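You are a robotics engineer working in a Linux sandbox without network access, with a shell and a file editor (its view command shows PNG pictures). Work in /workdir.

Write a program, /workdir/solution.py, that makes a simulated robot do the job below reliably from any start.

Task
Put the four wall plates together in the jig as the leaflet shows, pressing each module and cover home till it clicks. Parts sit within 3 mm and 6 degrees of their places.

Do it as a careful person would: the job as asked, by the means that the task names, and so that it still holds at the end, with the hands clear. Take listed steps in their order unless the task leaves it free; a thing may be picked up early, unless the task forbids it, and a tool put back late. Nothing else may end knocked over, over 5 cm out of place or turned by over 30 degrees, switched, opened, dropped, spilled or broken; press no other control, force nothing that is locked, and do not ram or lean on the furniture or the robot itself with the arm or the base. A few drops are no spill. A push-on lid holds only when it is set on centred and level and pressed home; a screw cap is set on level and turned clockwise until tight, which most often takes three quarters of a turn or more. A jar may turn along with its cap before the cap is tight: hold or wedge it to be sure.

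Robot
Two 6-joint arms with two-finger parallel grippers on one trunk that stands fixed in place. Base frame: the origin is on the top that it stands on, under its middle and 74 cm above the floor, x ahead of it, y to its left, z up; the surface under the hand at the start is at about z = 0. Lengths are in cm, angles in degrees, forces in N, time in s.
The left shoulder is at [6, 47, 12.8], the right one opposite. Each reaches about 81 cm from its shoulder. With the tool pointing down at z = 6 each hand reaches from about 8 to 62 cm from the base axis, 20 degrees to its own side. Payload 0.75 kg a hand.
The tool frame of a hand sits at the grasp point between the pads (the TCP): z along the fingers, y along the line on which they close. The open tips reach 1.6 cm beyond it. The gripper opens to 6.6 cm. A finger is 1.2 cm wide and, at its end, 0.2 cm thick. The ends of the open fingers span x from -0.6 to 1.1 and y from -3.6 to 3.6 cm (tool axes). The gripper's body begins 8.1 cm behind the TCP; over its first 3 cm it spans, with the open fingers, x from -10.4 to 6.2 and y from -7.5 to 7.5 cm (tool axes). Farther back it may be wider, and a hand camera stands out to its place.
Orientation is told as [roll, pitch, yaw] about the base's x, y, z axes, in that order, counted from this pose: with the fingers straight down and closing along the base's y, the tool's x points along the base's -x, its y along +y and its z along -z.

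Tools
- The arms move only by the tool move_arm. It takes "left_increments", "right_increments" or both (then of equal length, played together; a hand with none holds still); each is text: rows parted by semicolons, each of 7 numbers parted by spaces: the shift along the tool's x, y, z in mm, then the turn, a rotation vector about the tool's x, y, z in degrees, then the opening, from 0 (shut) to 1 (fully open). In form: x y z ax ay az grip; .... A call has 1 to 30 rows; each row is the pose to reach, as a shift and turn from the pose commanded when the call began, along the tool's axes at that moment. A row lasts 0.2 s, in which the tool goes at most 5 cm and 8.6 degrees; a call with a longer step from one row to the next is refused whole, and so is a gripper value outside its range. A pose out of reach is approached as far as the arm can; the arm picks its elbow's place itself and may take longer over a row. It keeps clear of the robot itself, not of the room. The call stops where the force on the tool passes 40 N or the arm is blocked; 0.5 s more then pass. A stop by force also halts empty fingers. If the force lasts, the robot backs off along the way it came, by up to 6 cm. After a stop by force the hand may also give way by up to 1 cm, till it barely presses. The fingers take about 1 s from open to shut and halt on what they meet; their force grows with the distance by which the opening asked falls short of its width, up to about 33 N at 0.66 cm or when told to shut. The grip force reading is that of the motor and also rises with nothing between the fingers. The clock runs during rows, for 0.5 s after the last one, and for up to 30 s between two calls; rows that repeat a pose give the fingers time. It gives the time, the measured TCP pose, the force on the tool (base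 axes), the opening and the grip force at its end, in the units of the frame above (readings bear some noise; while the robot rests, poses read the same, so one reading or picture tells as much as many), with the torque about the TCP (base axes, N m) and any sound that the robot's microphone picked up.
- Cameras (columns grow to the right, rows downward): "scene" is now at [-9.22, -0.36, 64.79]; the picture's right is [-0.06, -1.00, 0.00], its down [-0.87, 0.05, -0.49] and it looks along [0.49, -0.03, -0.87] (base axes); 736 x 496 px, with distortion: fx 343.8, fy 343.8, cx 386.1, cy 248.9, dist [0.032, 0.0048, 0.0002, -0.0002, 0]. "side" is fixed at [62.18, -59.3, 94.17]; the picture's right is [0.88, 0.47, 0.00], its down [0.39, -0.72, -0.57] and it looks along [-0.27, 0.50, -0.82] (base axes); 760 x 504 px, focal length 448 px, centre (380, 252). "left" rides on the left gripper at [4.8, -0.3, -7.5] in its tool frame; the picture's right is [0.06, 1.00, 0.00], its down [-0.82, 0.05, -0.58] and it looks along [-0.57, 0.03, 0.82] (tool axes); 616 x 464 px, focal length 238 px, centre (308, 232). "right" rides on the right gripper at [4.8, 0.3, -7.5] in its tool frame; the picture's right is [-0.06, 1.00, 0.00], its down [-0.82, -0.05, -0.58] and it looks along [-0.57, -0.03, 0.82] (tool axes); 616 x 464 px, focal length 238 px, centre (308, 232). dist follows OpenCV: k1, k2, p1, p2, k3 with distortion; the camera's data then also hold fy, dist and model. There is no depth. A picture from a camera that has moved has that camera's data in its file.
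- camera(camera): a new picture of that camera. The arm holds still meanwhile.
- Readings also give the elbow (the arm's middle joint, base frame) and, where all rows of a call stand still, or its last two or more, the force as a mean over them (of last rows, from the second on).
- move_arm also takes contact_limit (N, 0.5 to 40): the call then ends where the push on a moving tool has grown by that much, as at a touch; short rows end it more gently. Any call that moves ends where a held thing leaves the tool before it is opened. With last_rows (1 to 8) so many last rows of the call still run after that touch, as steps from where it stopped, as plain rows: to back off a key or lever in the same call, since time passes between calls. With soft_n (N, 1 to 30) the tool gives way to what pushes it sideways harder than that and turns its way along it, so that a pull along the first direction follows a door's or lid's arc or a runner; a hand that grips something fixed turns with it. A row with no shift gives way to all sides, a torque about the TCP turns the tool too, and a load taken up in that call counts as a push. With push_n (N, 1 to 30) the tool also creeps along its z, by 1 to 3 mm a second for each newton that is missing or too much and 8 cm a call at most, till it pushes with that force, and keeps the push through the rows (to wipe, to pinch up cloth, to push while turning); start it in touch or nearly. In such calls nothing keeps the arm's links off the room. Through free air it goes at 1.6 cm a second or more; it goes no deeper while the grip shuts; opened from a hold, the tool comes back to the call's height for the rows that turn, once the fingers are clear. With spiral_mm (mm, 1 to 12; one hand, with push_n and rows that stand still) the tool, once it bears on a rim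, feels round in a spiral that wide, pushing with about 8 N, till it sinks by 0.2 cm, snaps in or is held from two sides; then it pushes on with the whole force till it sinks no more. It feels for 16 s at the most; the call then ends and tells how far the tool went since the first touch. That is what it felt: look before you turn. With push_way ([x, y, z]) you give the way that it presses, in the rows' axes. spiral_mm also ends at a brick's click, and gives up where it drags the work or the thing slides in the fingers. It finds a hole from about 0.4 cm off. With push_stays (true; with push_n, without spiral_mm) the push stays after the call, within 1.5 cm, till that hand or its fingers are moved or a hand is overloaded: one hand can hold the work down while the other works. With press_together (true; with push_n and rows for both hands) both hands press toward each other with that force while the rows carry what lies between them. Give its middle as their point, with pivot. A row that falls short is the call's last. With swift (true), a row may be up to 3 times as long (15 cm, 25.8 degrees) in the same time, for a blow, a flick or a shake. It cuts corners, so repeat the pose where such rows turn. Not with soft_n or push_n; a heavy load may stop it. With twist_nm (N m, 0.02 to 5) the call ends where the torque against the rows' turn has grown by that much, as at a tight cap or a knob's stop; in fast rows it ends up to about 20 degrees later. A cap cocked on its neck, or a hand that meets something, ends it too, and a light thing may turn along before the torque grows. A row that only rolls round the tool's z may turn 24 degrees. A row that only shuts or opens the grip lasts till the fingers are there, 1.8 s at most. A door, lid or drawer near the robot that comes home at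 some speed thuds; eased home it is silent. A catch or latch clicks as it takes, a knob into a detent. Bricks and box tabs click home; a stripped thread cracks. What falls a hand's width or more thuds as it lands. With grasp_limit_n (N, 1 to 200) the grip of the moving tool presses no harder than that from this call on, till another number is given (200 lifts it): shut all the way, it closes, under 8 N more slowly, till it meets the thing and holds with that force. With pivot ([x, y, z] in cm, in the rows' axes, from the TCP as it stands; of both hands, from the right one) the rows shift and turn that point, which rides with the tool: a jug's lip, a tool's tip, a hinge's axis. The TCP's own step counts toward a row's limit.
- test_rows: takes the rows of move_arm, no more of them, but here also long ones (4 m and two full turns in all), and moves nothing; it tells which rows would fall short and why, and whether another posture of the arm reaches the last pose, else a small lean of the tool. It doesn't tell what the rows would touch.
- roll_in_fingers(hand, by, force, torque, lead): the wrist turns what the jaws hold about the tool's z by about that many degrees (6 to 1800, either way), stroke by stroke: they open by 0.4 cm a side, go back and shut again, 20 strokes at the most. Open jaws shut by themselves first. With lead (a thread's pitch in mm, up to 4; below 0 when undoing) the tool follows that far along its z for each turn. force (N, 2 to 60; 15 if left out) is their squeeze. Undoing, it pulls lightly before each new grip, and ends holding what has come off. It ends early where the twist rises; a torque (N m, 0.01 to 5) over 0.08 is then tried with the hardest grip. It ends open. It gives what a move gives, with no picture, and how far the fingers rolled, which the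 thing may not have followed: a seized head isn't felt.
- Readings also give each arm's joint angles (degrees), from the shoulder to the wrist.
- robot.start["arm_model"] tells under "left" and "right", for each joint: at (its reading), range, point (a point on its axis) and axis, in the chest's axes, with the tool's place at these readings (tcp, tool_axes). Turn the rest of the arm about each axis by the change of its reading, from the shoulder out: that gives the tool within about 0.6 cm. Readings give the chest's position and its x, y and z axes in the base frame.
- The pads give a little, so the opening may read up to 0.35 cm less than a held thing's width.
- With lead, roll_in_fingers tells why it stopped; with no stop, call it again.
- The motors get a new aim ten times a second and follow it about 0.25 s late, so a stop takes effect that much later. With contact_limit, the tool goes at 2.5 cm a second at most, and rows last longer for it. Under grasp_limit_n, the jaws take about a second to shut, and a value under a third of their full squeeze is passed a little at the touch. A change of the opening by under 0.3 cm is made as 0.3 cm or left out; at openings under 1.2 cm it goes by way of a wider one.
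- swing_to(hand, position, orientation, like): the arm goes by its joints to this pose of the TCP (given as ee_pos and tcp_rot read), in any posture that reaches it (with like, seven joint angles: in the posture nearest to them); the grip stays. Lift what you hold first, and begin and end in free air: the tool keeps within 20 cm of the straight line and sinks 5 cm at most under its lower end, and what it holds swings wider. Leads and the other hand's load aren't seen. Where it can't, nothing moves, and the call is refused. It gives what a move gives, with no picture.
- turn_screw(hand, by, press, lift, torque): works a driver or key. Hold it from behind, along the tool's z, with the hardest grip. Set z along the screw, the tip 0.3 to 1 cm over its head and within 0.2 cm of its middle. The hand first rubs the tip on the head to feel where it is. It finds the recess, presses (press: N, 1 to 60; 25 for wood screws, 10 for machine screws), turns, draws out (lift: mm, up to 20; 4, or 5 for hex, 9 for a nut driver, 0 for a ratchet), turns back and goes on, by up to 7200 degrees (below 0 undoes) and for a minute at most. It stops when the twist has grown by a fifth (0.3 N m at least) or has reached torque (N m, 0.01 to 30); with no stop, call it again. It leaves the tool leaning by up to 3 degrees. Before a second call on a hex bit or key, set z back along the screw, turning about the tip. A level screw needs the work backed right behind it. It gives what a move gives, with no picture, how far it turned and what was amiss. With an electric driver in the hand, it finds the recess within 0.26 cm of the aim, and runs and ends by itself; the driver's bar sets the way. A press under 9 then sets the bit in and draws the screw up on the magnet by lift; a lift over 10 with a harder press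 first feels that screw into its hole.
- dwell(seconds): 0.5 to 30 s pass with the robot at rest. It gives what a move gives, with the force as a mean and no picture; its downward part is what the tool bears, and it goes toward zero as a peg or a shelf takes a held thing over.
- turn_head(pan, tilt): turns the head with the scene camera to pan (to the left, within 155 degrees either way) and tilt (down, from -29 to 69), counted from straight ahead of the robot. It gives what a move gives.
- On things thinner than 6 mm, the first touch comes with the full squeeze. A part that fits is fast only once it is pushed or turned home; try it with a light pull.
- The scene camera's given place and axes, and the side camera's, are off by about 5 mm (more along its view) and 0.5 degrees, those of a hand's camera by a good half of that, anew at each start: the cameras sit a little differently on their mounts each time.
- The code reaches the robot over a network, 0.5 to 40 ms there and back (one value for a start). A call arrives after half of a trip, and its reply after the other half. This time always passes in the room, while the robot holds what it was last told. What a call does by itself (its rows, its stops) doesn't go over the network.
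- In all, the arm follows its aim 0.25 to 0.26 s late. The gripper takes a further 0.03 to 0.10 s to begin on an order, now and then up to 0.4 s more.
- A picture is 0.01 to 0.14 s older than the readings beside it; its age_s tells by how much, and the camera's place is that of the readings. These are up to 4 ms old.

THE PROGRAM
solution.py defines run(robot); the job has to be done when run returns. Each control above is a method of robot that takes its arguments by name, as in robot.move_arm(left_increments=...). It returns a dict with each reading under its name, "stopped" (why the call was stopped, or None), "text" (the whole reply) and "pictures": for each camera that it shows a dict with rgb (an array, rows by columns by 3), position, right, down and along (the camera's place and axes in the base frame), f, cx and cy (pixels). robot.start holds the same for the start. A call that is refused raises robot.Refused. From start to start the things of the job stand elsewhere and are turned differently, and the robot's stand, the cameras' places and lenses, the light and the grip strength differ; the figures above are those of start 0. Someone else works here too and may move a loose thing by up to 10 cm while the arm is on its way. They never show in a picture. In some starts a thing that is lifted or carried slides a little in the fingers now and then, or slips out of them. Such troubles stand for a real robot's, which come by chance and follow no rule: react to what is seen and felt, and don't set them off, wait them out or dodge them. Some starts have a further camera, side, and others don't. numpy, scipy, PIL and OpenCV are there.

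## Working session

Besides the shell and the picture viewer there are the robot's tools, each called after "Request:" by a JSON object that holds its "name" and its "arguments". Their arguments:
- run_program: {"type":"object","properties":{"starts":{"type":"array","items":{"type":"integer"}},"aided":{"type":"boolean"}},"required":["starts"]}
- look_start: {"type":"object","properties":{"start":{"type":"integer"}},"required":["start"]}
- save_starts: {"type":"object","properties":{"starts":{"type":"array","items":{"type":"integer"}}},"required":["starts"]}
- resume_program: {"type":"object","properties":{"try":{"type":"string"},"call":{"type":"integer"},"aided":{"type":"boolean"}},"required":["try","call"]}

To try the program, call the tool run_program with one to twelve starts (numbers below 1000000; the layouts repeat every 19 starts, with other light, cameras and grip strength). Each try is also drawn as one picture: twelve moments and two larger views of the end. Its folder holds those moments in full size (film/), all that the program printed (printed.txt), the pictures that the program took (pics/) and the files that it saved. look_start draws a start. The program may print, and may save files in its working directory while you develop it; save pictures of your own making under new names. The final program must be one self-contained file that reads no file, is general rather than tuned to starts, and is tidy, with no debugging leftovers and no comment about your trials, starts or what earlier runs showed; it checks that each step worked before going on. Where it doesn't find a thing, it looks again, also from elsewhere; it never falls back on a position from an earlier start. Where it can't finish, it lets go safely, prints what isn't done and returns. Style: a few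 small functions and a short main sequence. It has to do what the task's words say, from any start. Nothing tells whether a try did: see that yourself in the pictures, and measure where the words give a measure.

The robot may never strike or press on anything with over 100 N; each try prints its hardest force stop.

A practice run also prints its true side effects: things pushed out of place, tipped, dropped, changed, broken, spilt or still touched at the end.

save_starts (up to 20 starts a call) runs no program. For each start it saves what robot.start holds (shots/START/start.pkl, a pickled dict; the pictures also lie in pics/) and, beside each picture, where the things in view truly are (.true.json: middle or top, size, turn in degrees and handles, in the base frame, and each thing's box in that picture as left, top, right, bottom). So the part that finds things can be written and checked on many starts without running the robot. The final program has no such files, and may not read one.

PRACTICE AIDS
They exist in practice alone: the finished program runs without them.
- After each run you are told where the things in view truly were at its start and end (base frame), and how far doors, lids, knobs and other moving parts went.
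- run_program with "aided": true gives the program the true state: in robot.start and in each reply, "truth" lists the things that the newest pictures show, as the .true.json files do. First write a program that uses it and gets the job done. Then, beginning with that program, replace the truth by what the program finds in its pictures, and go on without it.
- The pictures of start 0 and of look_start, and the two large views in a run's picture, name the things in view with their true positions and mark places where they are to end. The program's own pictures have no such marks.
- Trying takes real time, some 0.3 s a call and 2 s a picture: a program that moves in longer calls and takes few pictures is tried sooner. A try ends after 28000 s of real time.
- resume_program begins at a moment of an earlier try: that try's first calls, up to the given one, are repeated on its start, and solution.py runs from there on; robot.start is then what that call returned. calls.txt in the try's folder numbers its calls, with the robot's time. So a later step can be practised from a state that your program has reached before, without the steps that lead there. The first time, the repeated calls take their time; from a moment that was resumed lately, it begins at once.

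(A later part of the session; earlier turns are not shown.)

```bash
cd /workdir && cat src/d_hand.py src/e_find.py
```

```text
# ---------------------------------------------------------------- the hands

FINGER = np.array([[.8, 0, 1.6], [-.11, 0, 1.6], [.8, .14, 1.6], [-2.21, .61, -3.89], [1.5, 1.79, -1.93],
                   [-2.9, .8, -5.7], [2.3, 1.2, -5.2], [2.3, 2.9, -5.2], [-2.9, 2.9, -5.7]])
TIP = np.array([.35, 0, 1.6])


def fingers(width):
    return [(FINGER + [0, width / 2, 0]) * [1, side, 1] for side in (1, -1)]


def nominal_mount(hand):
    along = np.array([-.574, .0347 * SIDE[hand], .8181])
    down = np.cross(along, [.0605 * SIDE[hand], .9982, 0])
    along, down = along / norm(along), down / norm(down)
    return frame([4.72, -.3 * SIDE[hand], -7.38], np.array([np.cross(down, along), down, along]).T)


def find_mount(picture, hand, width):
    """The camera's true place on the hand, from where it sees the fingers."""
    view = View(picture, nominal_mount(hand))
    view.image = np.minimum(view.image, .6 * np.median(view.image))
    lines = [[f[a], f[b]] for f in fingers(width) for a, b in ((0, 1), (1, 3), (2, 4))]
    shape = Shape('fingers', [(None, [box(.01, .01, -.01, .01)])], lines, .12)
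    tries = [pose(*view.T[:3, 2] * d) for d in np.arange(-1.05, 1.1, .15)]
    guesses = search(view, shape, tries, grid(.8, .04, view.T[:3, :2].T), 3)
    T, met = max((refine(view, shape, T, [.2] * 6, pivot=view.T[:3, 3]) for T in guesses), key=lambda f: f[1])
    return inv(T) @ view.T, met


class Setback(Exception):
    """A step did not go as it should."""


TROUBLES = Setback, ValueError, IndexError, cv2.error       # the latter come of pictures that make no sense


class Arm:
    """One arm: knows how its readings err, and moves so as to make up for the joints' sag and friction."""
    USUAL_OFFSETS, OFFSET_SPREAD = np.array([0, -.3, .6, 0, 0, 0]), np.array([1.3, .6, .5, 3.2, 1.4, 2.4])
    FLEX = np.array([0, .02, -.15, .3, .3, 0])

    def __init__(self, cell, hand):
        self.cell, self.hand = cell, hand
        self.offsets, self.mount, self.hue = self.USUAL_OFFSETS, nominal_mount(hand), None
        self.command, self.adrift, self.grip = self.read, False, 1.
        self.held, self.grasp = None, None
        self.home = pose(26, 48 * SIDE[hand], 32) @ DOWN

    @property
    def read(self):
        turn = Rotation.from_euler('xyz', self.cell.reading[self.hand + '_tcp_rot'], degrees=True).as_matrix()
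        return frame(self.cell.reading[self.hand + '_ee_pos'], turn) @ DOWN

    @property
    def width(self):
        return self.cell.reading[self.hand + '_width']

    @property
    def joints(self):
        return inverse(self.hand, self.read)

    @property
    def tool(self):
        """Where the tool truly is."""
        return forward(self.hand, self.joints + self.bias(self.joints))

    def miss(self, T):
        """The way from the fingertips to where they would be at this pose."""
        return apply(T, TIP) - apply(self.tool, TIP)

    def bias(self, q):
        return self.offsets + self.FLEX * weight_torques(self.hand, q)

    def joints_for(self, T):
        q = inverse(self.hand, T)
        return q - self.bias(q)

    def aim(self, q, way, push=0):
        """The command that brings the joints to rest at these readings, moving this way (-1 to 1) and pushing so."""
        load = weight_torques(self.hand, q, push)
        sag = np.array([0, .12, -.16, 0, 0, 0]) + np.array([0, .152, .217, .8, 1, 0]) * load
        return forward(self.hand, q - sag + way * np.array([.23, .2 + .08 * abs(load[1]), .51, .18, .14, .38]))

    def rows(self, poses):
        steps = [unpose(inv(self.command) @ T) * [10, 10, 10, 1, 1, 1] for T in poses]
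        return {self.hand + '_increments': ';'.join(' '.join(f'{v:.3f}' for v in [*s, self.grip]) for s in steps)}

    def send(self, poses, **options):
        """Plays commanded poses, putting in more where a step would be too long. Returns why it stopped, if it did."""
        fine, last = [], self.command
        for T in poses:
            step = unpose(inv(last) @ T)
            count = int(max(norm(step[:3]) / 4.7, norm(step[3:]) / 8.2)) + 1
            fine += [last @ pose(*step * (i + 1) / count) for i in range(count)]
            last = T
        for chunk in np.array_split(fine, (len(fine) + 19) // 20):
            reply = self.cell.call('move_arm', **self.rows(chunk), **options)
            self.command = self.read if reply['stopped'] else chunk[-1]
            self.adrift |= bool(reply['stopped']) or 'out of reach' in reply['text']
            if reply['stopped']:
                return reply['stopped']

    def follow(self, poses, push=0):
        """Goes through true poses, first taking up the joints' slack."""
        path = [self.joints] + [self.joints_for(T) for T in poses]
        way = np.clip((path[:4][-1] - path[0]) / .1, -1, 1)
        aims = [self.aim(path[0], way)] * (push == 0)
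        for before, q in zip(path, path[1:]):
            way = np.clip(way + (q - before) / .1, -1, 1)
            aims.append(self.aim(q, way, push))
        return self.send(aims + aims[-1:])

    def slide(self, T, step=1.5):
        """Goes straight to a true pose, by so many cm a row."""
        start = self.tool
        way = unpose(inv(start) @ T)
        count = int(max(norm(way[:3]) / step, norm(way[3:]) / (4 * step))) + 1
        return self.follow([start @ pose(*way * (i + 1) / count) for i in range(count)])

    def servo(self, T, within, tries=4, weights=(1, 1, .5)):
        """Goes to a true pose and corrects until the fingertips are this near to their place, by the tool's axes."""
        for _ in range(tries):
            if norm(self.miss(T) @ T[:3, :3] * weights) < within and norm(gap(self.tool, T)[3:]) < 1.2:
                return
            if self.slide(T):
                raise Setback('the hand was stopped')

    def swing(self, T):
        """Goes to a true pose by an absolute order, which also makes the commanded pose known again."""
        q = self.joints_for(T)
        T = self.aim(q, np.clip((q - self.joints) / .1, -1, 1))
        like = np.insert(q * ([-1, 1, 1, -1, 1, -1] if self.hand == 'left' else 1), 2, 0)
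        turn = Rotation.from_matrix((T @ DOWN)[:3, :3]).as_euler('xyz', degrees=True)
        reply = self.cell.call('swing_to', hand=self.hand, position=T[:3, 3].tolist(), orientation=turn.tolist(), like=like.tolist())
        self.command, self.adrift = (self.read, True) if reply['stopped'] else (T, False)

    def route(self, T, terrain):
        """Poses on a straight way to a true pose that keep off the robot itself and rise over all that lies between."""
        start, ends = self.tool, inverse(self.hand, np.array([self.tool, T]))
        count = int(max(norm(T[:3, 3] - start[:3, 3]) / 4, norm((ends[1] - ends[0]) * [0, 1, 1, 1, 1, 1]) / 7,
                        norm(gap(start, T)[3:]) / 7)) + 2
        poses = np.array([forward(self.hand, q) for q in np.linspace(*ends, count)])
        poses[:, :3, 3] = np.linspace(start[:3, 3], T[:3, 3], count)
        leeway = 2 * np.minimum(np.arange(count), np.arange(count)[::-1])
        middles = (wrist_of(self.hand, poses) + HAND / 2 * poses[:, :3, 2])[:, :2]
        poses[:, :2, 3] += (np.clip(22 - norm(middles), 0, leeway) / norm(middles))[:, None] * middles
        x, y, _ = wrist_of(self.hand, poses).T
        poses[:, 0, 3] += np.clip(-SIDE[self.hand] * y / np.tan(np.radians(WAIST_LIMIT - 4)) - x, 0, leeway)
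        points = [finger_points(self.width), HAND_POINTS] + ([apply(inv(self.grasp), self.held.shape.skin)] if self.held else [])
        lack = np.maximum(0, 1.8 - terrain.above(spread(poses, np.concatenate(points)), 1.6))
        poses[:, 2, 3] += [max(lack[k] - 1.5 * max(0, abs(k - i) - 1) for k in range(count)) for i in range(count)]
        return [*poses, T]

    def travel(self, T):
        if self.follow(self.route(T, self.cell.terrain())):
            raise Setback('the arm was stopped on its way')
        if self.adrift or norm(self.miss(T)) > .45:
            self.swing(T)

    def meets_itself(self, poses):
        """Asks the robot whether its own body is in the way of these true poses."""
        poses = [forward(self.hand, self.joints_for(T)) for T in poses[::-1 - len(poses) // 30][::-1]]
        return 'body' in self.cell.call('test_rows', **self.rows(poses))['text']

    def set_width(self, width, **options):
        self.grip = float(np.clip(width / 6.6, 0, 1))
        return self.send([self.command] * 2, **options)

    def look(self):
        picture, tool = self.cell.picture(self.hand), self.tool
        view = View(picture, tool @ self.mount, True, self.hue)
        view.free[view.silhouette([apply(tool, f) for f in fingers(self.width)], 3)] = 0
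        return view


# ---------------------------------------------------------------- finding the parts

# The ways in which each kind can rest, the usual ones first.
RESTS = {'module': [pose(), pose(ry=85), pose(ry=180), pose(rx=84)],
         'frame': [pose(), pose(ry=180), pose(rx=75)], 'cover': [pose(), pose(ry=180), pose(rx=90)]}
USUAL = {'module': 2, 'frame': 1, 'cover': 1}
LEANS = [pose()] + [pose(rz=way) @ pose(rx=angle) @ pose(rz=-way) for angle in (12, 25) for way in range(0, 360, 45)]
WANTED = [name for plate in PLATES for name in (plate[0], *plate[1], plate[2])]


class Part:
    def __init__(self, name, T, grade=0.):
        self.name, self.shape, self.T, self.grade = name, SHAPES[name], T, grade
        self.surveyed = False

    @property
    def middle(self):
        return apply(self.T, self.shape.middle)

    @property
    def bottom(self):
        return apply(self.T, self.shape.corners)[:, 2].min()

    @property
    def top(self):
        return apply(self.T, self.shape.corners)[:, 2].max()

    @property
    def on_edge(self):
        return self.shape.kind != 'module' and abs(self.T[2, 2]) < .5


def resting(shape, rest, x, y, z, yaw):
    """The pose with the shape's middle over (x, y) and its lowest corner at z."""
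    turn = pose(rz=yaw) @ rest
    middle = apply(turn, shape.middle)
    return pose(x - middle[0], y - middle[1], z - apply(turn, shape.corners)[:, 2].min()) @ turn


def all_poses(view, shape, pixel, levels, rests, step=15):
    """The shape's resting poses that put its middle at this pixel."""
    poses = []
    for level, rest in product(levels, rests):
        height = apply(resting(shape, rest, 0, 0, level, 0), shape.middle)[2]
        x, y, _ = view.ground(pixel, height)
        poses += [resting(shape, rest, x, y, level, yaw) for yaw in range(0, 180 if abs(rest[2, 2]) > .9 else 360, step)]
    return poses


def levels_under(view, pixel, jig, kind):
    """Heights on which a thing seen at this pixel may rest."""
    x, y, _ = apply(inv(jig), view.ground(pixel, 3))
    if abs(x) < 7 and abs(y) < 17:
        return [JIG_TOP, JIG_TOP + .8, JIG_TOP + 1.8]
    return [0, 1.2] if kind != 'module' and -8 < x < 26 and -50 < y < -19 else [0]


def peaks(view, paints, size, count, region):
    """Pixels round which these paints and sharp edges gather most, over a patch of this size."""
    rows = [2 * PAINTS.index(p) for p in paints]
    radius = size * view.f / norm(view.T[:3, 3] - view.ground(view.centre, 0))
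    paint, edges = (cv2.GaussianBlur(np.maximum(m.max(0), 0).reshape(region.shape) * region, (0, 0), radius / 2)
                    for m in (view.paint_maps[rows], view.ridge_maps(3)))
    amount, found = paint * np.minimum(1, edges * radius / 3), []
    while len(found) < count and amount.max() > .05:
        found.append(np.array(np.unravel_index(amount.argmax(), amount.shape)[::-1], float))
        cv2.circle(amount, tuple(found[-1].astype(int)), int(1.1 * radius), 0, -1)
    return found


def fit_at(view, name, pixel, jig, rests, cover):
    """The best pose of a part round this pixel of a picture of the whole table."""
    shape = SHAPES[name]
    poses = all_poses(view, shape, pixel, levels_under(view, pixel, jig, shape.kind), rests, 15 if shape.kind == 'module' else 10)
    guesses = search(view, shape, poses, grid(1.8, .25) if shape.kind == 'module' else grid(4.5, .3), 3, 1, cover)
    tilt = 5 if shape.kind == 'cover' else .5
    return Part(name, *best_fit(view, shape, guesses, (.3, .3, .02, tilt, tilt, 6), (2, 2, 2), cover))


def settle(part, view, terrain):
    """Slides a part that was seen from afar along its line of sight until it rests on what is under it."""
    ray = view.T[:3, 3] - part.middle
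    for rise in np.arange(-1.5, 3, .1):
        T = pose(*ray * rise / ray[2]) @ part.T
        heights = terrain.above(apply(T, part.shape.skin)[:, None], 0)
        if apply(T, part.shape.skin)[:, 2].min() > -.05 and np.mean(heights < -.15) < .02:
            part.T = T
            return


def overlap(a, b):
    return np.mean(depth_in(apply(inv(b.T) @ a.T, a.shape.skin), b.shape.bounds[None]) > 0)


def open_table(cell, view):
    """The pixels that show the table between the robot's feet and the leaflets."""
    rows, columns = view.free.shape
    spots = view.ground(np.stack(np.meshgrid(np.arange(columns), np.arange(rows)), -1), 1.5)[..., :2]
    region = (spots[..., 0] > 2) & (spots[..., 0] < cell.jig[0, 3] + 22.5)
    for foot in (shoulder('left')[:2], shoulder('right')[:2], (-2, 0)):
        region &= norm(spots - foot) > 9
    for *outward, offset in cell.table:
        region &= spots @ outward + offset < 0
    return region


def find_parts(cell, view, names, thorough=False):
    """Looks over the whole picture for these parts, besides those that are known already."""
    region = open_table(cell, view)
    cover, names, found = cell.fixtures(), list(names), []
    others = cell.loose + [part for part in cell.seated.values() if part.shape.kind != 'frame']
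    for part in cell.known:
        view.explain(part.shape, part.T)

    def accept(candidates):
        for part in sorted(candidates, key=lambda p: cell.distrust(p) - p.grade):
            part.grade = best_fit(view, part.shape, [part.T], [.01] * 6, (2,), cover)[1] - cell.distrust(part)
            if part.name in names and part.grade > (1.3 if view.near else .75) and all(overlap(part, p) < .25 for p in others + found):
                names.remove(part.name)
                found.append(part)
                view.explain(part.shape, part.T)
                if part.shape.kind == 'cover' or part.bottom > 2:
                    settle(part, view, Terrain(cell.jig, cell.seated.values()))

    def candidates(name, paints, size, count):
        kind = SHAPES[name].kind
        return [fit_at(view, name, pixel, cell.jig, RESTS[kind][:None if thorough else USUAL[kind]], cover)
                for pixel in peaks(view, paints, size, count, region)]

    for name in [n for n in names if SHAPES[n].kind != 'module']:
        accept(candidates(name, [name], 5, 5 if name in ('grey', 'white') else 1 + thorough))
    for name, paints in (('bell', ['red']), ('dimmer', ['yellow']), ('switch', ['white']), ('socket', ['black', 'body'])):
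        if name in names:
            accept(candidates(name, paints, 2, names.count(name) + 4))
    return found


def mask_robot(view, tools):
    """Marks the pixels of the robot's feet, trunk and arms."""
    block = lambda *a: np.array(list(product(*np.array(box(*a)).T)))
    bodies = [block(21, 21, 0, 6, 3.5, 47 * side) for side in (1, -1)] + [block(19, 13, 0, 6, -3)]
    for T in tools:
        bodies += [apply(T, block(5, 8, -8, 2)), apply(T, block(18, 15, -22, -8, -2))]
    view.free[view.silhouette(bodies, 1)] = 0


def mask_floor(view):
    """Marks the pixels beyond the table's wood. Returns the pixels of its outline."""
    wood = (norm(view.colours[..., 1:] - [.02, .04]) < .08) & (view.colours[..., 0] > -.8)
    _, labels, sizes, _ = cv2.connectedComponentsWithStats(cv2.erode(wood.astype(np.uint8), np.ones((5, 5))))
    table = cv2.convexHull(cv2.findNonZero((labels == 1 + sizes[1:, 4].argmax()).astype(np.uint8)))
    view.free &= cv2.dilate(cv2.fillConvexPoly(np.zeros_like(view.free), table, 1), np.ones((3, 3)))
    return table[:, 0]


def find_jig(view):
    bench = SHAPES['bench']
    guesses = search(view, bench, [pose(30, rz=yaw) for yaw in range(-12, 13, 2)], grid(15, .25), 3, 1)
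    return best_fit(view, bench, guesses, (1, 1, .001, .01, .01, 3), (3, 2, 2))


def goal_of(jig, name, pocket, row=0):
    """Where a part belongs; pockets count from the left."""
    shift = {'frame': (0, 0, 0), 'module': slot_of(row), 'cover': (0, 0, 1.3)}[SHAPES[name].kind]
    return jig @ pose(0, (1.5 - pocket) * POCKET_PITCH, JIG_TOP - FLANGE) @ pose(*shift)


def steps():
    """Name, pocket and row of each part in the leaflet's order: frames, modules row by row, covers."""
    return [(plate[0], i, 0) for i, plate in enumerate(PLATES)] + \
        [(plate[1][row], i, row) for row in range(3) for i, plate in enumerate(PLATES)] + \
        [(plate[2], i, 0) for i, plate in enumerate(PLATES)]
```

```bash
cd /workdir && cat src/f_plan.py src/g_cell.py
```

```text
# ---------------------------------------------------------------- planning a pick and a place

HANDLING = 7        # the cost of setting a part down and taking it again
BRUSHING = 18       # the cost of touching a loose neighbour


def finger_points(width):
    rises = np.array([0, .4, .8, 1.2, 1.7, 2.3, 3, 3.8, 5, 6.5])
    points = [[x, width / 2 + y, 1.6 - r] for r in rises for x, y in (
        (-.12 - .38 * r, .2 + .42 * r), (.35 - .1 * r, .2 + .47 * r), (.81 + .2 * r, .2 + .47 * r), (.35, .1 + .1 * r))]
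    return np.r_[points, np.array(points) * [1, -1, 1]]


HAND_POINTS = np.array([*product((3.5, 6.4), (-2, 0, 2), (-7.2, -9, -11)), *product((-11, -8, -5), (-2.2, 0, 2.2), (-8.6, -12.5)),
                        *product((-3, 0, 3), (-7.5, -5.5, -3.5, 3.5, 5.5, 7.5), (-8.1, -12)), *product((-4, 4), (-3.5, 3.5), (-16, -21))])


def spread(poses, points):
    """The points in each of many poses."""
    return points @ poses[..., :3, :3].swapaxes(-1, -2) + poses[..., None, :3, 3]


class Terrain:
    """The heights of the bench, the leaflets and some parts, on a grid."""
    CELL, CORNER, SIZE = .2, np.array([-10, -80]), np.array([400, 800])

    def __init__(self, jig, parts):
        x, y = ((np.arange(n) + .5) * self.CELL + c - j for n, c, j in zip(self.SIZE, self.CORNER, jig[:2, 3]))
        self.heights = (np.clip(.3 + 1.7 * (x - 23.7), 0, 24)[:, None] * (abs(y) < 44)).astype(np.float32)
        for shape, T in [(SHAPES['bench'], jig)] + [(p.shape, p.T) for p in parts]:
            cloud = apply(T, shape.cloud)
            np.maximum.at(self.heights, self.cells(cloud), cloud[:, 2])
        self.grown = {0: self.heights}

    def cells(self, points):
        at = np.clip(((points[..., :2] - self.CORNER) / self.CELL).astype(int), 0, self.SIZE - 1)
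        return at[..., 0], at[..., 1]

    def above(self, points, margin):
        """How far the lowest of each set of points is above all that lies within the margin."""
        reach = round(margin / self.CELL)
        if reach not in self.grown:
            self.grown[reach] = cv2.dilate(self.heights, cv2.getStructuringElement(cv2.MORPH_ELLIPSE, (2 * reach + 1,) * 2))
        return (points[..., 2] - self.grown[reach][self.cells(points)]).min(-1)

    def tightness(self, tools, width):
        """A cost for how near the hand comes to things; infinite where it would touch them."""
        tips = spread(tools, finger_points(width))
        clear = [self.above(tips, margin) > 0 for margin in (.8, .4, .2, 0)]
        body = self.above(spread(tools, HAND_POINTS), 1)
        return np.select(clear, (0, .5, 1.5, 3), np.inf) + np.where(body > .5, .6 * np.maximum(0, 2 - body), np.inf)


class Hold:
    """A way to grip a kind of part: the frame's y is the line between the fingers, its origin the grip's middle."""

    def __init__(self, T, width, depths, cost, final=False):
        self.T, self.width, self.depths, self.cost, self.final = T, width, depths, cost, final


def holds_of(shape):
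    if shape.kind == 'module':
        face, height = (MODULE_BODY + MODULE_TOP) / 2, shape.bounds[1, 2]
        return [Hold(pose(z=face), 4.18, (.3, -.35), 0, True), Hold(pose(z=height / 2, rx=90), height, (.4, -.35), 2),
                Hold(pose(z=face, rz=90), 2.18, (.4,), 2)]
    z, width, depths, end, wall = (1.6, 5.2, (.3,), 4.9, 1.59) if shape.kind == 'frame' else (.6, 6, (.35, -.1), 5.5, 2)
    return [Hold(pose(x, 0, z), width, depths, .5 * abs(x), x == 0) for x in (0, -1.5, 1.5, -3, 3, -4.2, 4.2)] + \
        [Hold(pose(way * (end - wall / 2), 0, z, rz=90), wall, depths[:1], 4) for way in (1, -1)]


def holds_for(part):
    """A plate on its edge is straddled, a frame that lies face down is taken by its box."""
    height = part.shape.bounds[1, 2]
    if part.on_edge:
        return [Hold(pose(z=height / 2, rx=90), height, (-1.9,), 0)]
    if part.shape.kind == 'frame' and part.T[2, 2] < 0:
        return [Hold(pose(x, 0, FLANGE / 2), 4.5, (.1,), .5 * abs(x)) for x in (0, -1.5, 1.5, -3, 3)]
    return holds_of(part.shape)


class Pick:
    def __init__(self, arm, hold, tool, opening, cost, T):
        self.arm, self.hold, self.tool, self.opening, self.cost = arm, hold, tool, opening, cost
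        self.grasp = inv(T) @ tool
        self.final = hold.final and self.grasp[2, 2] < -.995


def picks_of(part, arms, fixed, terrain):
    """All the ways in which either hand can take the part."""
    picks, own = [], -part.T[:3, 2]

    def tightness(tools, width):
        fouls = depth_in(spread(inv(part.T) @ tools, finger_points(width)), part.shape.boxes).max(-1) > -.2
        return np.where(fouls, np.inf, np.minimum(terrain.tightness(tools, width), BRUSHING + fixed.tightness(tools, width)))

    for hold in holds_for(part):
        middle = part.T @ hold.T
        if abs(middle[2, 1]) > .5:
            continue
        down = np.array([0, 0, -1]) + middle[2, 1] * middle[:3, 1]
        down /= norm(down)
        down = own if hold.final and own @ down > .94 else down
        ways = list(product((1, -1), hold.depths, range(-50, 51, 10)))
        tools = np.array([frame(middle[:3, 3] + depth * down, np.c_[np.cross(way * middle[:3, 1], down), way * middle[:3, 1], down])
                          @ pose(ry=pitch) @ pose(*-TIP) for way, depth, pitch in ways])
        base = np.array([hold.cost + 1.5 * (depth < 0) + abs(pitch) / 60 + 3 * (abs(pitch) > 40) for _, depth, pitch in ways])
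        openings = np.minimum(6.6, hold.width + np.array([1.2, .6]))
        room = np.array([tightness(tools, width) + i for i, width in enumerate(openings)])
        for arm in arms:
            costs = base + room.min(0) + strain(arm, tools) + 10 * max(0, abs(middle[2, 1]) - .3)
            picks += [Pick(arm, hold, tools[i], openings[room[:, i].argmin()], costs[i], part.T) for i in np.flatnonzero(costs < np.inf)]
    return picks


def seat_tool(goal, grasp):
    """The tool's pose that puts the part at its goal, either way round, with the camera on the robot's side."""
    return min((goal @ turn @ grasp for turn in (np.eye(4), HALF_TURN)), key=lambda T: T[0, 0])


def final_grasp(shape):
    hold = holds_of(shape)[0]
    return hold.T @ DOWN @ pose(z=hold.depths[0]) @ pose(*-TIP)


class Planner:
    """Chooses how to take a part and, unless it can go straight into the jig, where to set it down on the way."""

    def __init__(self, cell, part):
        self.jig, self.arms, self.shape, self.goal = cell.jig, list(cell.arms.values()), part.shape, cell.goal_for(part.name)
        self.fixed, self.terrain = Terrain(cell.jig, cell.seated.values()), cell.terrain(but=part)
        seat = seat_tool(self.goal, final_grasp(part.shape))
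        self.seaters = [arm for arm in self.arms if strain(arm, seat, .5) < np.inf] or self.arms
        self.sites = {}
        leans = ((8, 1), (15, 3)) if part.shape.kind == 'module' else ((30, 10), (50, 14), (68, 18))
        self.leans = [(0, 0)] + [(sign * angle, cost) for angle, cost in leans for sign in (1, -1)]

    def spots(self):
        """Rows of x, y, z and yaw on the table, and on the jig between its pockets."""
        jig = self.jig
        table = product(np.arange(13, jig[0, 3] + 21, 2.5), np.arange(-40, 41, 2.5) + jig[1, 3], [0], range(0, 360, 15))
        offsets = (-4, 0, 4) if self.shape.kind == 'module' else (0,)
        on_jig = [(*apply(jig, np.array([x, k * POCKET_PITCH, JIG_TOP])), yaw + 90 * (self.shape.kind == 'module'))
                  for x, k, yaw in product(offsets, (-1, 0, 1), (0, 180))]
        return np.array([*table, *on_jig])

    def free_sites(self, rest):
        """Frames on the table in which the part could rest so, and what each costs."""
        if rest not in self.sites:
            x, y, z, yaw = self.spots().T
            sites = np.tile(np.eye(4), (len(x), 1, 1))
            sites[:, :3, :3], sites[:, :3, 3] = Rotation.from_euler('z', yaw[:, None], degrees=True).as_matrix(), np.c_[x, y, z]
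            home = resting(self.shape, RESTS[self.shape.kind][rest], 0, 0, 0, 0)
            skin = spread(sites @ home, self.shape.skin[::4])
            clear = [self.terrain.above(skin, margin) > -.1 for margin in (2.4, 1.2, .4)]
            cost = np.select(clear, (0, .7, 2), np.inf) + norm(sites[:, :2, 3] - self.goal[:2, 3]) / 40 + .5 * (z > 0)
            self.sites[rest] = sites[cost < np.inf], cost[cost < np.inf], home
        return self.sites[rest]

    @cached_property
    def ready_sites(self):
        """Sites from which the part, face up, can be taken straight into the jig."""
        sites, cost, home = self.free_sites(0)
        tools = [sites @ home @ turn @ final_grasp(self.shape) for turn in (np.eye(4), HALF_TURN)]
        reach = np.min([strain(arm, T, 1) for arm in self.seaters for T in tools], 0)
        sites, cost, tool = sites[reach < np.inf], (cost + reach)[reach < np.inf], tools[0][reach < np.inf]
        cost = cost + self.terrain.tightness(tool, min(6.6, holds_of(self.shape)[0].width + 1.2))
        return sites[cost < np.inf], cost[cost < np.inf], home

    def places(self, pick, sites, costs, home, leans, count):
        """The cheapest few of cost, tool pose and outcome for setting the held part down at one of the sites."""
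        found, axis = [], home[:3, :3] @ pick.grasp[:3, 1]
        if abs(axis[2]) > .2 or not len(sites):
            return found
        for lean, extra in leans:
            held = resting(self.shape, pose(0, 0, 0, *lean * axis) @ home, 0, 0, 0, 0)
            tools = sites @ held @ pick.grasp
            if tools[0, 2, 2] > -.05:
                continue
            cost = pick.cost + costs + extra + strain(pick.arm, tools, 1)
            best = np.argsort(cost)[:min(600, np.sum(cost < np.inf))]
            cost = cost[best] + self.terrain.tightness(tools[best], min(6.6, pick.hold.width + 1.2))
            found += [(cost[i], tools[best[i]], sites[best[i]] @ home) for i in np.argsort(cost)[:count] if cost[i] < np.inf]
        return sorted(found, key=lambda f: f[0])[:count]

    def ready_places(self, pick, count=1):
        """Places that leave the part ready; it may be let go leaning, so that it falls upright."""
        return self.places(pick, *self.ready_sites, self.leans, count)

    def place_for(self, arm, wanted):
        """Tool pose and outcome for a part that is held so: as wanted if that still works, else the best there is."""
        pick = Pick(arm, Hold(None, arm.width, (), 0), arm.grasp, arm.width, 0, np.eye(4))
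        options = []
        if wanted is not None:
            rest = int(wanted[2, 2] < .7)
            home = self.free_sites(rest)[2]
            options = self.places(pick, (wanted @ inv(home))[None], 0, home, self.leans, 1)
        options = options or self.ready_places(pick)
        for rest in range(len(RESTS[self.shape.kind])):
            options = options or self.places(pick, *self.free_sites(rest), self.leans, 1)
        if not options:
            raise Setback('there is no place to set the part down')
        return options[0][1:]

    def short_plans(self, part, most, bias=lambda pick: 0):
        """Plans of cost, pick, tool pose and outcome that seat the part, or make it ready, in one go."""
        picks = picks_of(part, self.arms, self.fixed, self.terrain)
        for pick in picks:
            pick.cost += bias(pick)
        picks = sorted((p for p in picks if p.cost < np.inf), key=lambda p: p.cost)
        plans = [(p.cost + strain(p.arm, seat_tool(self.goal, p.grasp)), p, None, None) for p in picks if p.final and p.arm in self.seaters]
        for pick in picks[:most]:
            if not plans or min(p[0] for p in plans) > pick.cost + HANDLING:
                plans += [(cost + HANDLING, pick, *rest) for cost, *rest in self.ready_places(pick)]
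        return sorted((p for p in plans if p[0] < np.inf), key=lambda p: p[0]), picks

    def plans(self, part, bias):
        """All plans, the best first; where the short ones are poor, also those that set the part down twice."""
        plans, picks = self.short_plans(part, None if part.T[2, 2] < -.5 else 40, bias)
        if part.on_edge:
            return [(pick.cost, pick, None, None) for pick in picks]
        if plans and plans[0][0] < 2.2 * HANDLING:
            return plans
        steps = []
        for pick, rest in product(picks[:1] + picks[2:30:5], (0, 1)):
            leans = ((0, 0),) if rest else ((0, 0), (8, 1), (-8, 1))
            options = self.places(pick, *self.free_sites(rest), leans, 200)
            turns = {}
            for option in options:
                turns.setdefault(round(heading(option[2][:3, 1]) / 60), option)
            steps += [(cost, pick, tool, outcome) for cost, tool, outcome in turns.values()]
        for cost, pick, tool, outcome in sorted(steps, key=lambda s: s[0])[:16]:
            then = self.short_plans(Part(part.name, outcome), 16)[0]
            if then:
                plans.append((cost + HANDLING + then[0][0], pick, tool, outcome))
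        return sorted(plans, key=lambda p: p[0])


# ---------------------------------------------------------------- the robot and what it knows of the table

# Where the left hand looks at the jig from to learn its own errors: x, y, z, pitch, yaw.
OUTLOOKS = [(27, 8, 17, 0, 0), (27, 8, 14, 25, 0), (29, 10, 9, 0, 0), (29, -2, 10, 0, 0), (29, 5, 13, 0, 60),
            (28, 20, 12, -40, -65), (30, 14, 14, 0, -70), (35, 6, 14, 0, -160)]
# Where it looks from for a part that the head's camera does not show: x, y, yaw.
SEARCH_OUTLOOKS = [(22, 12, 0), (28, 38, 0), (42, 14, -160)]


def camera_pose(picture):
    u, _, v = np.linalg.svd(np.array([picture['right'], picture['down'], picture['along']]).T)
    return frame(picture['position'], u @ v)


class Cell:
    def __init__(self, robot):
        self.robot, self.reading, self.heard = robot, dict(robot.start), ''
        self.arms = {hand: Arm(self, hand) for hand in SIDE}
        self.jig, self.table, self.colours, self.loose, self.seated = None, None, None, [], {}
        self.ghosts, self.tried = [], []        # sightings and picks that came to nothing
        self.wary = False                       # after a setback a part may lie in any way

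    @property
    def known(self):
        return [*self.seated.values(), *self.loose]

    @property
    def missing(self):
        return Counter(WANTED) - Counter(part.name for part in self.known)

    def goal_for(self, name):
        """Where the next part of this name belongs."""
        return goal_of(self.jig, *next(slot for slot in steps() if slot[0] == name and slot not in self.seated))

    def fixtures(self):
        return [(SHAPES['jig'], self.jig)] + [(part.shape, part.T) for part in self.seated.values()]

    def forget(self, part):
        self.loose.remove(part)
        self.ghosts.append(part)

    def distrust(self, part):
        return .25 * sum(ghost.name == part.name and norm(ghost.middle - part.middle) < 2.5 for ghost in self.ghosts)

    def call(self, name, **arguments):
        try:
            reply = getattr(self.robot, name)(**arguments)
        except self.robot.Refused as refusal:
            raise Setback(str(refusal))
        self.reading.update(reply)
        self.heard += reply.get('heard') or ''
        return reply

    def picture(self, camera):
        return self.call('camera', camera=camera)['pictures'][camera]

    def terrain(self, but=None):
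        return Terrain(self.jig, [part for part in self.known if part is not but])

    def park(self, but=None):
        for arm in self.arms.values():
            if arm is not but and norm(arm.miss(arm.home)) > 3:
                arm.travel(arm.home)

    def hover(self, arm, T):
        """Takes one hand to this pose, open, and the other one out of its way."""
        self.park(but=arm)
        arm.grip = 1.
        arm.travel(T)

    def overview(self):
        """A picture of the whole table; once the jig is known, it tells the camera's true pose."""
        picture = self.picture('scene')
        view = View(picture, camera_pose(picture))
        mask_robot(view, [arm.tool for arm in self.arms.values()])
        rim = mask_floor(view)
        if self.jig is not None:
            bench, cover = SHAPES['bench'], [(p.shape, p.T) for p in self.known]
            rough = best_fit(view, bench, search(view, bench, [self.jig], grid(2.5, .15), 1, 1), (1, 1, .001, .01, .01, 1), (3, 2, 2))[0]
            view.T = self.jig @ inv(rough) @ view.T
            view.T = self.jig @ inv(refine(view, bench, self.jig, (.5, .5, .6, .5, .5, .5), (2, 2, 2), cover, pivot=view.T[:3, 3])[0]) @ view.T
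        self.table = ConvexHull(view.ground(rim, 0)[:, :2]).equations
        return view

    def prepare(self):
        """Finds the jig, and from it the errors of both arms and their cameras."""
        for arm in self.arms.values():
            arm.swing(arm.home)
        for pan, tilt in ((0, 58), (0, 50), (12, 62), (-12, 62)):
            self.call('turn_head', pan=pan, tilt=tilt)
            jig, met = find_jig(self.overview())
            if met > .4:
                break
        else:
            raise Setback('the jig was not found')
        self.jig = jig
        self.calibrate([sight for arm in self.arms.values() for sight in self.sight_jig(arm)])

    def sight_jig(self, arm):
        """Looks at the jig from all round. Returns the arm, its joints and the camera's pose to the jig for each look."""
        sights, mounts, hues, shape, side = [], [], [], SHAPES['jig'], SIDE[arm.hand]
        for x, y, z, pitch, yaw in OUTLOOKS:
            arm.swing(pose(x, side * y, z, rz=side * yaw) @ pose(ry=pitch) @ DOWN)
            view = arm.look()
            mounts.append(find_mount(view.picture, arm.hand, arm.width))
            hues.append(view.wood_hue())
            turns = [view.T @ pose(0, 0, 0, *turn) @ inv(view.T) @ self.jig for turn in product((-5, 0, 5), (-5, 0, 5), range(-8, 9, 2))]
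            guesses = search(view, shape, turns, grid(1.4, .12, view.T[:3, :2].T), 6, 5)
            T, met = best_fit(view, shape, guesses, (2, 2, 2, 8, 8, 8), (10, 8, 6, 4, 3, 2, 2))
            sights += [(arm, arm.joints, inv(T) @ view.T)] * int(met > .75)
        best = [unpose(inv(arm.mount) @ mount) for mount, _ in sorted(mounts, key=lambda m: -m[1])[:5]]
        arm.mount, arm.hue = arm.mount @ pose(*np.median(best, 0)), np.median(hues, 0)
        arm.swing(arm.home)
        if len(sights) < 4:
            raise Setback(f'the {arm.hand} camera did not find the jig')
        return sights

    def calibrate(self, sights):
        seen = self.jig

        def misfit(x):
            self.jig = pose(*x[:2], rz=x[2])
            for arm, offsets in zip(self.arms.values(), x[3:].reshape(2, 6)):
                arm.offsets = Arm.USUAL_OFFSETS + offsets * Arm.OFFSET_SPREAD
            gaps = [gap(forward(arm.hand, q + arm.bias(q)), self.jig @ camera @ inv(arm.mount)) for arm, q, camera in sights]
            return np.r_[np.ravel(gaps / np.repeat([.05, .15], 3)), x[3:], gap(seen, self.jig)[[0, 1, 5]] / [.5, .5, .3]]

        misfit(least_squares(misfit, np.r_[unpose(seen)[[0, 1, 5]], np.zeros(12)], loss='soft_l1').x)

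    def survey(self):
        """Checks that the loose parts still lie where they did, and looks for those that don't."""
        self.park()
        view = self.overview()
        before, self.colours = view.colours if self.colours is None else self.colours, view.colours
        changed = cv2.GaussianBlur(norm((view.colours - before) * [1, 2, 2]), (0, 0), 1) > .17
        view.paint_maps += .3 * changed.ravel()

        def is_there(part):
            still = changed[view.silhouette(apply(part.T, part.shape.corners).reshape(-1, 8, 3))].mean() < .15
            return (still and part.surveyed) or \
                best_fit(view, part.shape, [part.T], (.15, .15, .02, 1, 1, 2), (2, 2), self.fixtures())[1] > 1

        self.loose = [part for part in self.loose if is_there(part)]
        self.loose += find_parts(self, view, self.missing.elements(), thorough=self.wary)
        for part in self.loose:
            part.surveyed = True
        return view

    def hand_views(self):
        """Pictures of the table from each hand's camera in turn."""
        for arm, (x, y, yaw) in product(self.arms.values(), SEARCH_OUTLOOKS):
            self.hover(arm, pose(x, SIDE[arm.hand] * y, 18, rz=SIDE[arm.hand] * yaw) @ DOWN)
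            yield arm.look()

    def locate(self, name):
        """The loose parts of this name. Where one is missing, it looks again, also from elsewhere."""
        views = chain([self.survey()], self.hand_views())
        while self.missing[name] and (view := next(views, None)):
            self.loose += find_parts(self, view, [name] * self.missing[name], thorough=True)
        if self.missing[name]:
            self.ghosts = []
        return [part for part in self.loose if part.name == name]
```

```bash
cd /workdir && cat src/h_skills.py
```

```text
# ---------------------------------------------------------------- handling a part

# Heights over its seat: where a part begins to go in, and the most that it stands proud before it is pressed.
ENTRY = {'frame': FLANGE, 'module': MODULE_BODY, 'cover': 1.1}
PROUD = {'frame': .45, 'module': 1.3, 'cover': .5}
CLEAR = .5      # the least grade of a fit that is believed


def turned(T, pivot, **turn):
    return pivot @ pose(**turn) @ inv(pivot) @ T


def refit(view, part, reach, yaws, cover):
    """The part's pose and grade in a hand's picture, searched for round where it was."""
    middle, ray = pose(*part.middle), view.T[:3, 3] - part.middle
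    flat = part.shape.kind != 'cover' and part.bottom < .3
    poses = [pose(*ray * rise / ray[2]) @ turned(part.T, middle, rz=yaw) for yaw in yaws for rise in ((0,) if flat else (-.5, 0, .5))]
    guesses = search(view, part.shape, poses, grid(reach, .12), 3 if flat else 5, 3, cover)
    return best_fit(view, part.shape, guesses, (.3, .3, .1, 1.5, 1.5, 5) if flat else (.3, .3, .3, 4, 4, 5), (5, 4, 3, 2, 2), cover)


def hunt(cell, view, part, leans):
    """The part's pose and grade in a hand's picture, whichever way it lies near where it was."""
    shape, cover, terrain = part.shape, cell.fixtures(), cell.terrain(but=part)
    levels = np.arange(0, min(-terrain.above(part.middle[None] * [1, 1, 0], 4), 4.2) + .3, 1.2)
    rests = [lean @ rest for rest in RESTS[shape.kind] for lean in leans]
    poses = all_poses(view, shape, view.pixels(part.middle), levels, rests, 15 if shape.kind == 'module' else 10)

    def doubt(T):
        sunk = sum(np.mean(depth_in(apply(inv(F) @ T, shape.skin), fixture.boxes) > .25) for fixture, F in cover)
        return 5 * sunk + .5 * max(0, terrain.above(apply(T, shape.skin), .2) - .5)

    guesses = search(view, shape, poses, grid(2, .2), 16, 5, cover, doubt)
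    T, _ = best_fit(view, shape, guesses, (.4, .4, .5, 7, 7, 7), (7, 5, 4, 3, 2, 2), cover, doubt=doubt)
    T, grade = best_fit(view, shape, [T], (.3, .3, .3, 4, 4, 4), cover=cover)
    return T, grade - doubt(T)


def look_closely(cell, arm, part):
    """Finds the part and its neighbours with the hand's camera."""
    view, cover = arm.look(), cell.fixtures()
    for seated in cell.seated.values():
        if seated.shape.kind == part.shape.kind:
            view.explain(seated.shape, seated.T)
    T, grade = refit(view, part, 1.5, range(-20, 21, 5), cover)
    for leans in (LEANS[:1], LEANS):
        if grade < (1.7 if cell.wary else 1.4):
            found = hunt(cell, view, part, leans)
            T, grade = found if found[1] > grade + .15 else (T, grade)
    if grade < 1 - cell.distrust(part):
        cell.forget(part)
        raise Setback(f'the {part.name} is not where it was')
    part.T = T
    for other in cell.loose:
        if other is not part and norm(other.middle - part.middle) < 13 and view.shows(apply(other.T, other.shape.edge)).mean() > .5:
            T, grade = refit(view, other, .9, range(-10, 11, 5), cover + [(part.shape, part.T)])
            other.T = T if grade > 1.2 else other.T


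def hover_of(pick, part, height=2.5):
    """The pose so high over the part from which the fingers come down along both its sides."""
    up = [0, 0, 1] - pick.tool[2, 1] * pick.tool[:3, 1]
    return pose(*up / up[2] * (part.top + height - apply(pick.tool, TIP)[2])) @ pick.tool


def is_like(a, b, angle=25):
    if a.arm is not b.arm or norm(a.tool[:3, 3] - b.tool[:3, 3]) > angle / 10:
        return False
    return norm(gap(a.tool, b.tool)[3:]) < angle


def choose_plan(cell, part, chosen=None, loyalty=0):
    """The best plan that the robot's own body allows; the pick chosen before has a lead of so much."""
    planner, barred = Planner(cell, part), []

    def bias(pick):
        lead = loyalty * (is_like(pick, chosen) + (pick.arm is chosen.arm)) if chosen else 0
        return np.inf if any(is_like(pick, b, 8) for b in barred) else 6 * sum(is_like(pick, t) for t in cell.tried) - lead

    while len(barred) < 16 and (plans := planner.plans(part, bias)):
        _, pick, _, outcome = plans[0]
        if not pick.arm.meets_itself(pick.arm.route(hover_of(pick, part), cell.terrain()) + [pick.tool]):
            return pick, outcome
        barred.append(pick)
    cell.forget(part)
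    raise Setback(f'no hand can take the {part.name}')


def approach(cell, part):
    """Brings a hand over the part and looks. Returns the pick, and where to set the part down, if anywhere."""
    pick, outcome = choose_plan(cell, part)
    for loyalty in (1, 3, 10, None):
        cell.hover(pick.arm, hover_of(pick, part))
        if loyalty is None:
            break
        look_closely(cell, pick.arm, part)
        chosen, (pick, outcome) = pick, choose_plan(cell, part, pick, loyalty)
        if is_like(pick, chosen):
            break
    return pick, outcome


def surround(cell, arm, part, pick):
    """Lowers the open fingers round the part."""
    cell.tried.append(pick)
    arm.grip = pick.opening / 6.6
    arm.servo(hover_of(pick, part, .8), min(.15, (pick.opening - pick.hold.width) / 6), 5, (.5, 1, .4))
    arm.slide(pick.tool, .8)
    if norm(arm.miss(pick.tool)) < .8:
        arm.servo(pick.tool, .2, 2)
    if norm(arm.miss(pick.tool)) > .6:
        raise Setback(f'the fingers did not get round the {part.name}')


def tip_over(cell, arm, part):
    """Lays a frame or cover that stands on its edge between the fingers on its back."""
    arm.slide(pose(*part.T[:3, 2] * [-5, -5, 0]) @ arm.tool, .6)
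    cell.loose.remove(part)
    raise Setback(f'the {part.name} had to be tipped over first')


def take(cell, arm, part, pick):
    """Grips the part and lifts it."""
    arm.grasp = inv(part.T) @ pick.tool @ pose(*(inv(pick.tool) @ arm.tool)[:3, 3] * [1, 0, 1])
    arm.set_width(0)
    if abs(arm.width + .1 - pick.hold.width) > .45:
        cell.forget(part)
        raise Setback(f'the fingers missed the {part.name}')
    arm.held = part
    cell.loose.remove(part)
    if arm.slide(raised(arm.tool, 3.5), 1):
        raise Setback(f'the {part.name} did not come up')
    look_at_held(arm)
    if part.grade < CLEAR:
        raise Setback(f'the {part.name} is not seen in the fingers')
    cell.tried = []


def look_at_held(arm, cover=()):
    """Finds how the part sits in the fingers; where that is not clear, it is taken to sit as before. Returns the picture."""
    part, tool = arm.held, arm.tool
    if arm.width < 1:
        arm.held = None
        raise Setback(f'the {part.name} slipped out')
    view, tips, expected, axes = arm.look(), tool @ pose(*TIP), tool @ inv(arm.grasp), tool[:3, :3]

    def doubt(T):
        slip = unpose(inv(tips) @ T @ inv(expected) @ tips)
        return .15 * norm(slip[:3]) + .012 * abs(slip[4])

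    step, reaches = (4, (4, 3, 2, 2)) if part.shape.kind == 'module' else (2, (7, 5, 4, 3, 2, 2))
    poses, shifts = [turned(expected, tips, ry=pitch) for pitch in range(-24, 25, step)], grid(1.2, .08, axes[:, ::2].T)
    guesses = [expected] + search(view, part.shape, [expected], shifts, 1, 3, cover) + search(view, part.shape, poses, shifts, 6, 3, cover)
    T, part.grade = best_fit(view, part.shape, guesses, (.15, .05, .15, 1, 2, 1), reaches, cover, axes, doubt)
    part.T = expected if part.grade < CLEAR else T
    arm.grasp = inv(part.T) @ tool
    return view


def let_go(arm):
    part = arm.held
    part.T, part.surveyed, arm.held = arm.tool @ inv(arm.grasp), False, None
    arm.set_width(arm.width + 1.3)
    return part


def set_down(cell, arm, outcome=None):
    """Sets the held part down, at best so that it ends as planned."""
    part, planner = arm.held, Planner(cell, arm.held)
    tool, outcome = planner.place_for(arm, outcome)
    arm.travel(raised(tool, 2.5))
    before = arm.grasp
    look_at_held(arm)
    if norm(gap(before, arm.grasp) / [.2, .2, .2, 4, 4, 4]) > 1:
        tool, outcome = planner.place_for(arm, outcome)
        arm.travel(raised(tool, 2.5))
    arm.slide(tool, .6)
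    arm.servo(tool, .15, 1)
    if arm.miss(tool)[2] < -.9:
        raise Setback(f'something is in the way of the {part.name}')
    let_go(arm).T = outcome
    cell.loose.append(part)
    arm.slide(raised(arm.tool, 3.5))


def find_seat(cell, view, slot, part):
    """Where the slot's part belongs, as the hand's camera sees it past the part."""
    name, pocket, row = slot
    kind, cover = part.shape.kind, [(part.shape, part.T)]
    if kind == 'frame':
        shape, T = SHAPES['jig'], cell.jig
        cover += [(p.shape, p.T) for p in cell.seated.values()]
    else:
        shape, T = plate_shape(pocket, 3 if kind == 'cover' else row), goal_of(cell.jig, PLATES[pocket][0], pocket)
    guesses = [T] + search(view, shape, [pose(z=z) @ T for z in (-.12, 0, .12)], grid(.6, .06), 3, 3, cover)
    found, grade = best_fit(view, shape, guesses, (.3, .3, .04, .3, .3, 1), cover=cover, doubt=lambda F: .2 * norm(gap(T, F)[:3]))
    if grade < CLEAR:
        raise Setback(f'the place for the {name} is not seen')
    return found @ inv(T) @ goal_of(cell.jig, *slot)


def insert(cell, arm, slot):
    """Lowers the held part into its place. Returns that place as it was seen."""
    part, kind = arm.held, arm.held.shape.kind
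    arm.travel(raised(seat_tool(goal_of(cell.jig, *slot), arm.grasp), ENTRY[kind] + 2))
    for attempt in range(7):
        goal = find_seat(cell, look_at_held(arm), slot, part)
        tool = seat_tool(goal, arm.grasp)
        arm.servo(raised(tool, ENTRY[kind] + .35), .09 if attempt else .2, 3)
        if attempt:
            arm.slide(raised(tool, .05), .4)
            look_at_held(arm, cell.fixtures())
            if part.top - Part(part.name, goal).top < PROUD[kind]:
                return goal
            arm.slide(raised(tool, ENTRY[kind] + 1))
    raise Setback(f'the {part.name} did not go in')


def deliver(cell, slot):
    """Brings a loose part into its place, setting it down on the way where it needs a new grip.
    Returns the arm and the place as it was seen."""
    name, goal = slot[0], goal_of(cell.jig, *slot)
    parts = cell.locate(name)
    if not parts:
        raise Setback(f'no {name} is in sight')
    part = min(parts, key=lambda p: norm(p.middle - goal[:3, 3]) + 100 * cell.distrust(p) - 20 * (p.bottom > 1.5))
    for _ in range(5):
        pick, outcome = approach(cell, part)
        arm = pick.arm
        surround(cell, arm, part, pick)
        if part.on_edge:
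            tip_over(cell, arm, part)
        take(cell, arm, part, pick)
        if outcome is None:
            seen = insert(cell, arm, slot)
            cell.loose.append(let_go(arm))
            return arm, seen
        set_down(cell, arm, outcome)
    raise Setback(f'the {name} does not come to lie as it should')


def look_into(cell, slot):
    """Looks whether the part is in its place already. If so, returns the arm and the place as it was seen."""
    part, cover = Part(slot[0], goal_of(cell.jig, *slot)), cell.fixtures()
    shape, tool = part.shape, seat_tool(part.T, final_grasp(part.shape))
    arm = min(cell.arms.values(), key=lambda a: strain(a, tool))
    cell.hover(arm, raised(tool, 4.5))
    view = arm.look()
    guesses = search(view, shape, [raised(part.T, z) for z in np.arange(0, ENTRY[shape.kind] + .2, .2)], grid(.4, .08), 5, 3, cover)
    T, grade = best_fit(view, shape, guesses, (.15, .15, .2, 2, 2, 1), cover=cover)
    shift = gap(part.T, T)
    if grade > 1.2 + cell.distrust(part) and norm(shift[:2]) < .6 and shift[2] < PROUD[shape.kind]:
        return arm, pose(*shift[:2]) @ part.T


def press(cell, arm, part, goal):
    """Presses the part with the fingertips, ever harder until it clicks."""
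    width, top = (2.6, MODULE_TOP + .35 * (part.name == 'switch')) if part.shape.kind == 'module' else (5, 1.2)
    tool = seat_tool(goal, pose(z=top) @ DOWN @ pose(*-TIP))
    arm.slide(raised(tool, 2))
    arm.set_width(width)
    arm.servo(raised(tool, 1), .12)
    for force in (8, 22, 29, 35, 41):
        if arm.follow([raised(tool, .3), tool][force > 8:], force) or 'snap' in cell.heard:
            return


def finish(cell, slot, arm, seen):
    """Presses a module or cover home, takes the hand up and books the part as fitted."""
    part = Part(slot[0], goal_of(cell.jig, *slot))
    if part.shape.kind != 'frame':
        press(cell, arm, part, seen)
    arm.slide(raised(seat_tool(seen, final_grasp(part.shape)), 4))
    if part.shape.kind != 'frame' and 'snap' not in cell.heard:
        cell.ghosts += [part] * (part.shape.kind == 'cover')        # a module would take its frame along if it were lifted
        raise Setback(f'the {part.name} did not click')
    cell.loose = [p for p in cell.loose if p.name != part.name or norm(p.middle - part.middle) > 2.5]
    cell.seated[slot] = part


def free_hand(cell, arm):
    """Sets down what the hand holds, if need be right where it is, and takes the hand up."""
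    if arm.held and arm.width > 1:
        try:
            arm.slide(raised(arm.tool, 3))
            return set_down(cell, arm)
        except TROUBLES:
            if arm.held:
                height = cell.terrain().above(apply(arm.tool @ inv(arm.grasp), arm.held.shape.skin), .2)
                arm.slide(raised(arm.tool, -max(height - .2, 0)), .6)
    arm.held = None
    if norm(arm.miss(arm.home)) > 3:
        arm.set_width(max(arm.width + 1, arm.grip * 6.6))
        arm.slide(raised(arm.tool, 4))


def fill(cell, slot):
    """Gets one part home, beginning afresh after each setback."""
    cell.heard, cell.wary = '', False
    for _ in range(12):
        try:
            placed = None
            if cell.wary:
                for arm in cell.arms.values():
                    free_hand(cell, arm)
                placed = look_into(cell, slot)
            return finish(cell, slot, *(placed or deliver(cell, slot)))
        except TROUBLES as trouble:
            print(f'Trying again: {trouble}.')
            cell.wary = True
    raise Setback(f'the {slot[0]} could not be fitted')


def withdraw(cell):
    """Leaves both hands empty and clear of the work."""
    for _ in range(3):
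        try:
            for arm in cell.arms.values():
                free_hand(cell, arm)
            return cell.park()
        except TROUBLES as trouble:
            print(f'The hands are not clear yet: {trouble}.')


def run(robot):
    cell = Cell(robot)
    try:
        cell.prepare()
        for slot in steps():
            fill(cell, slot)
    except TROUBLES as trouble:
        print(f'Giving up: {trouble}.')
    if cell.jig is not None:
        withdraw(cell)
    undone = [f'{name} {SHAPES[name].kind} in pocket {pocket + 1}' for name, pocket, row in steps() if (name, pocket, row) not in cell.seated]
    print('Not done: ' + ', '.join(undone) + '.' if undone else 'All four wall plates are together.')
```

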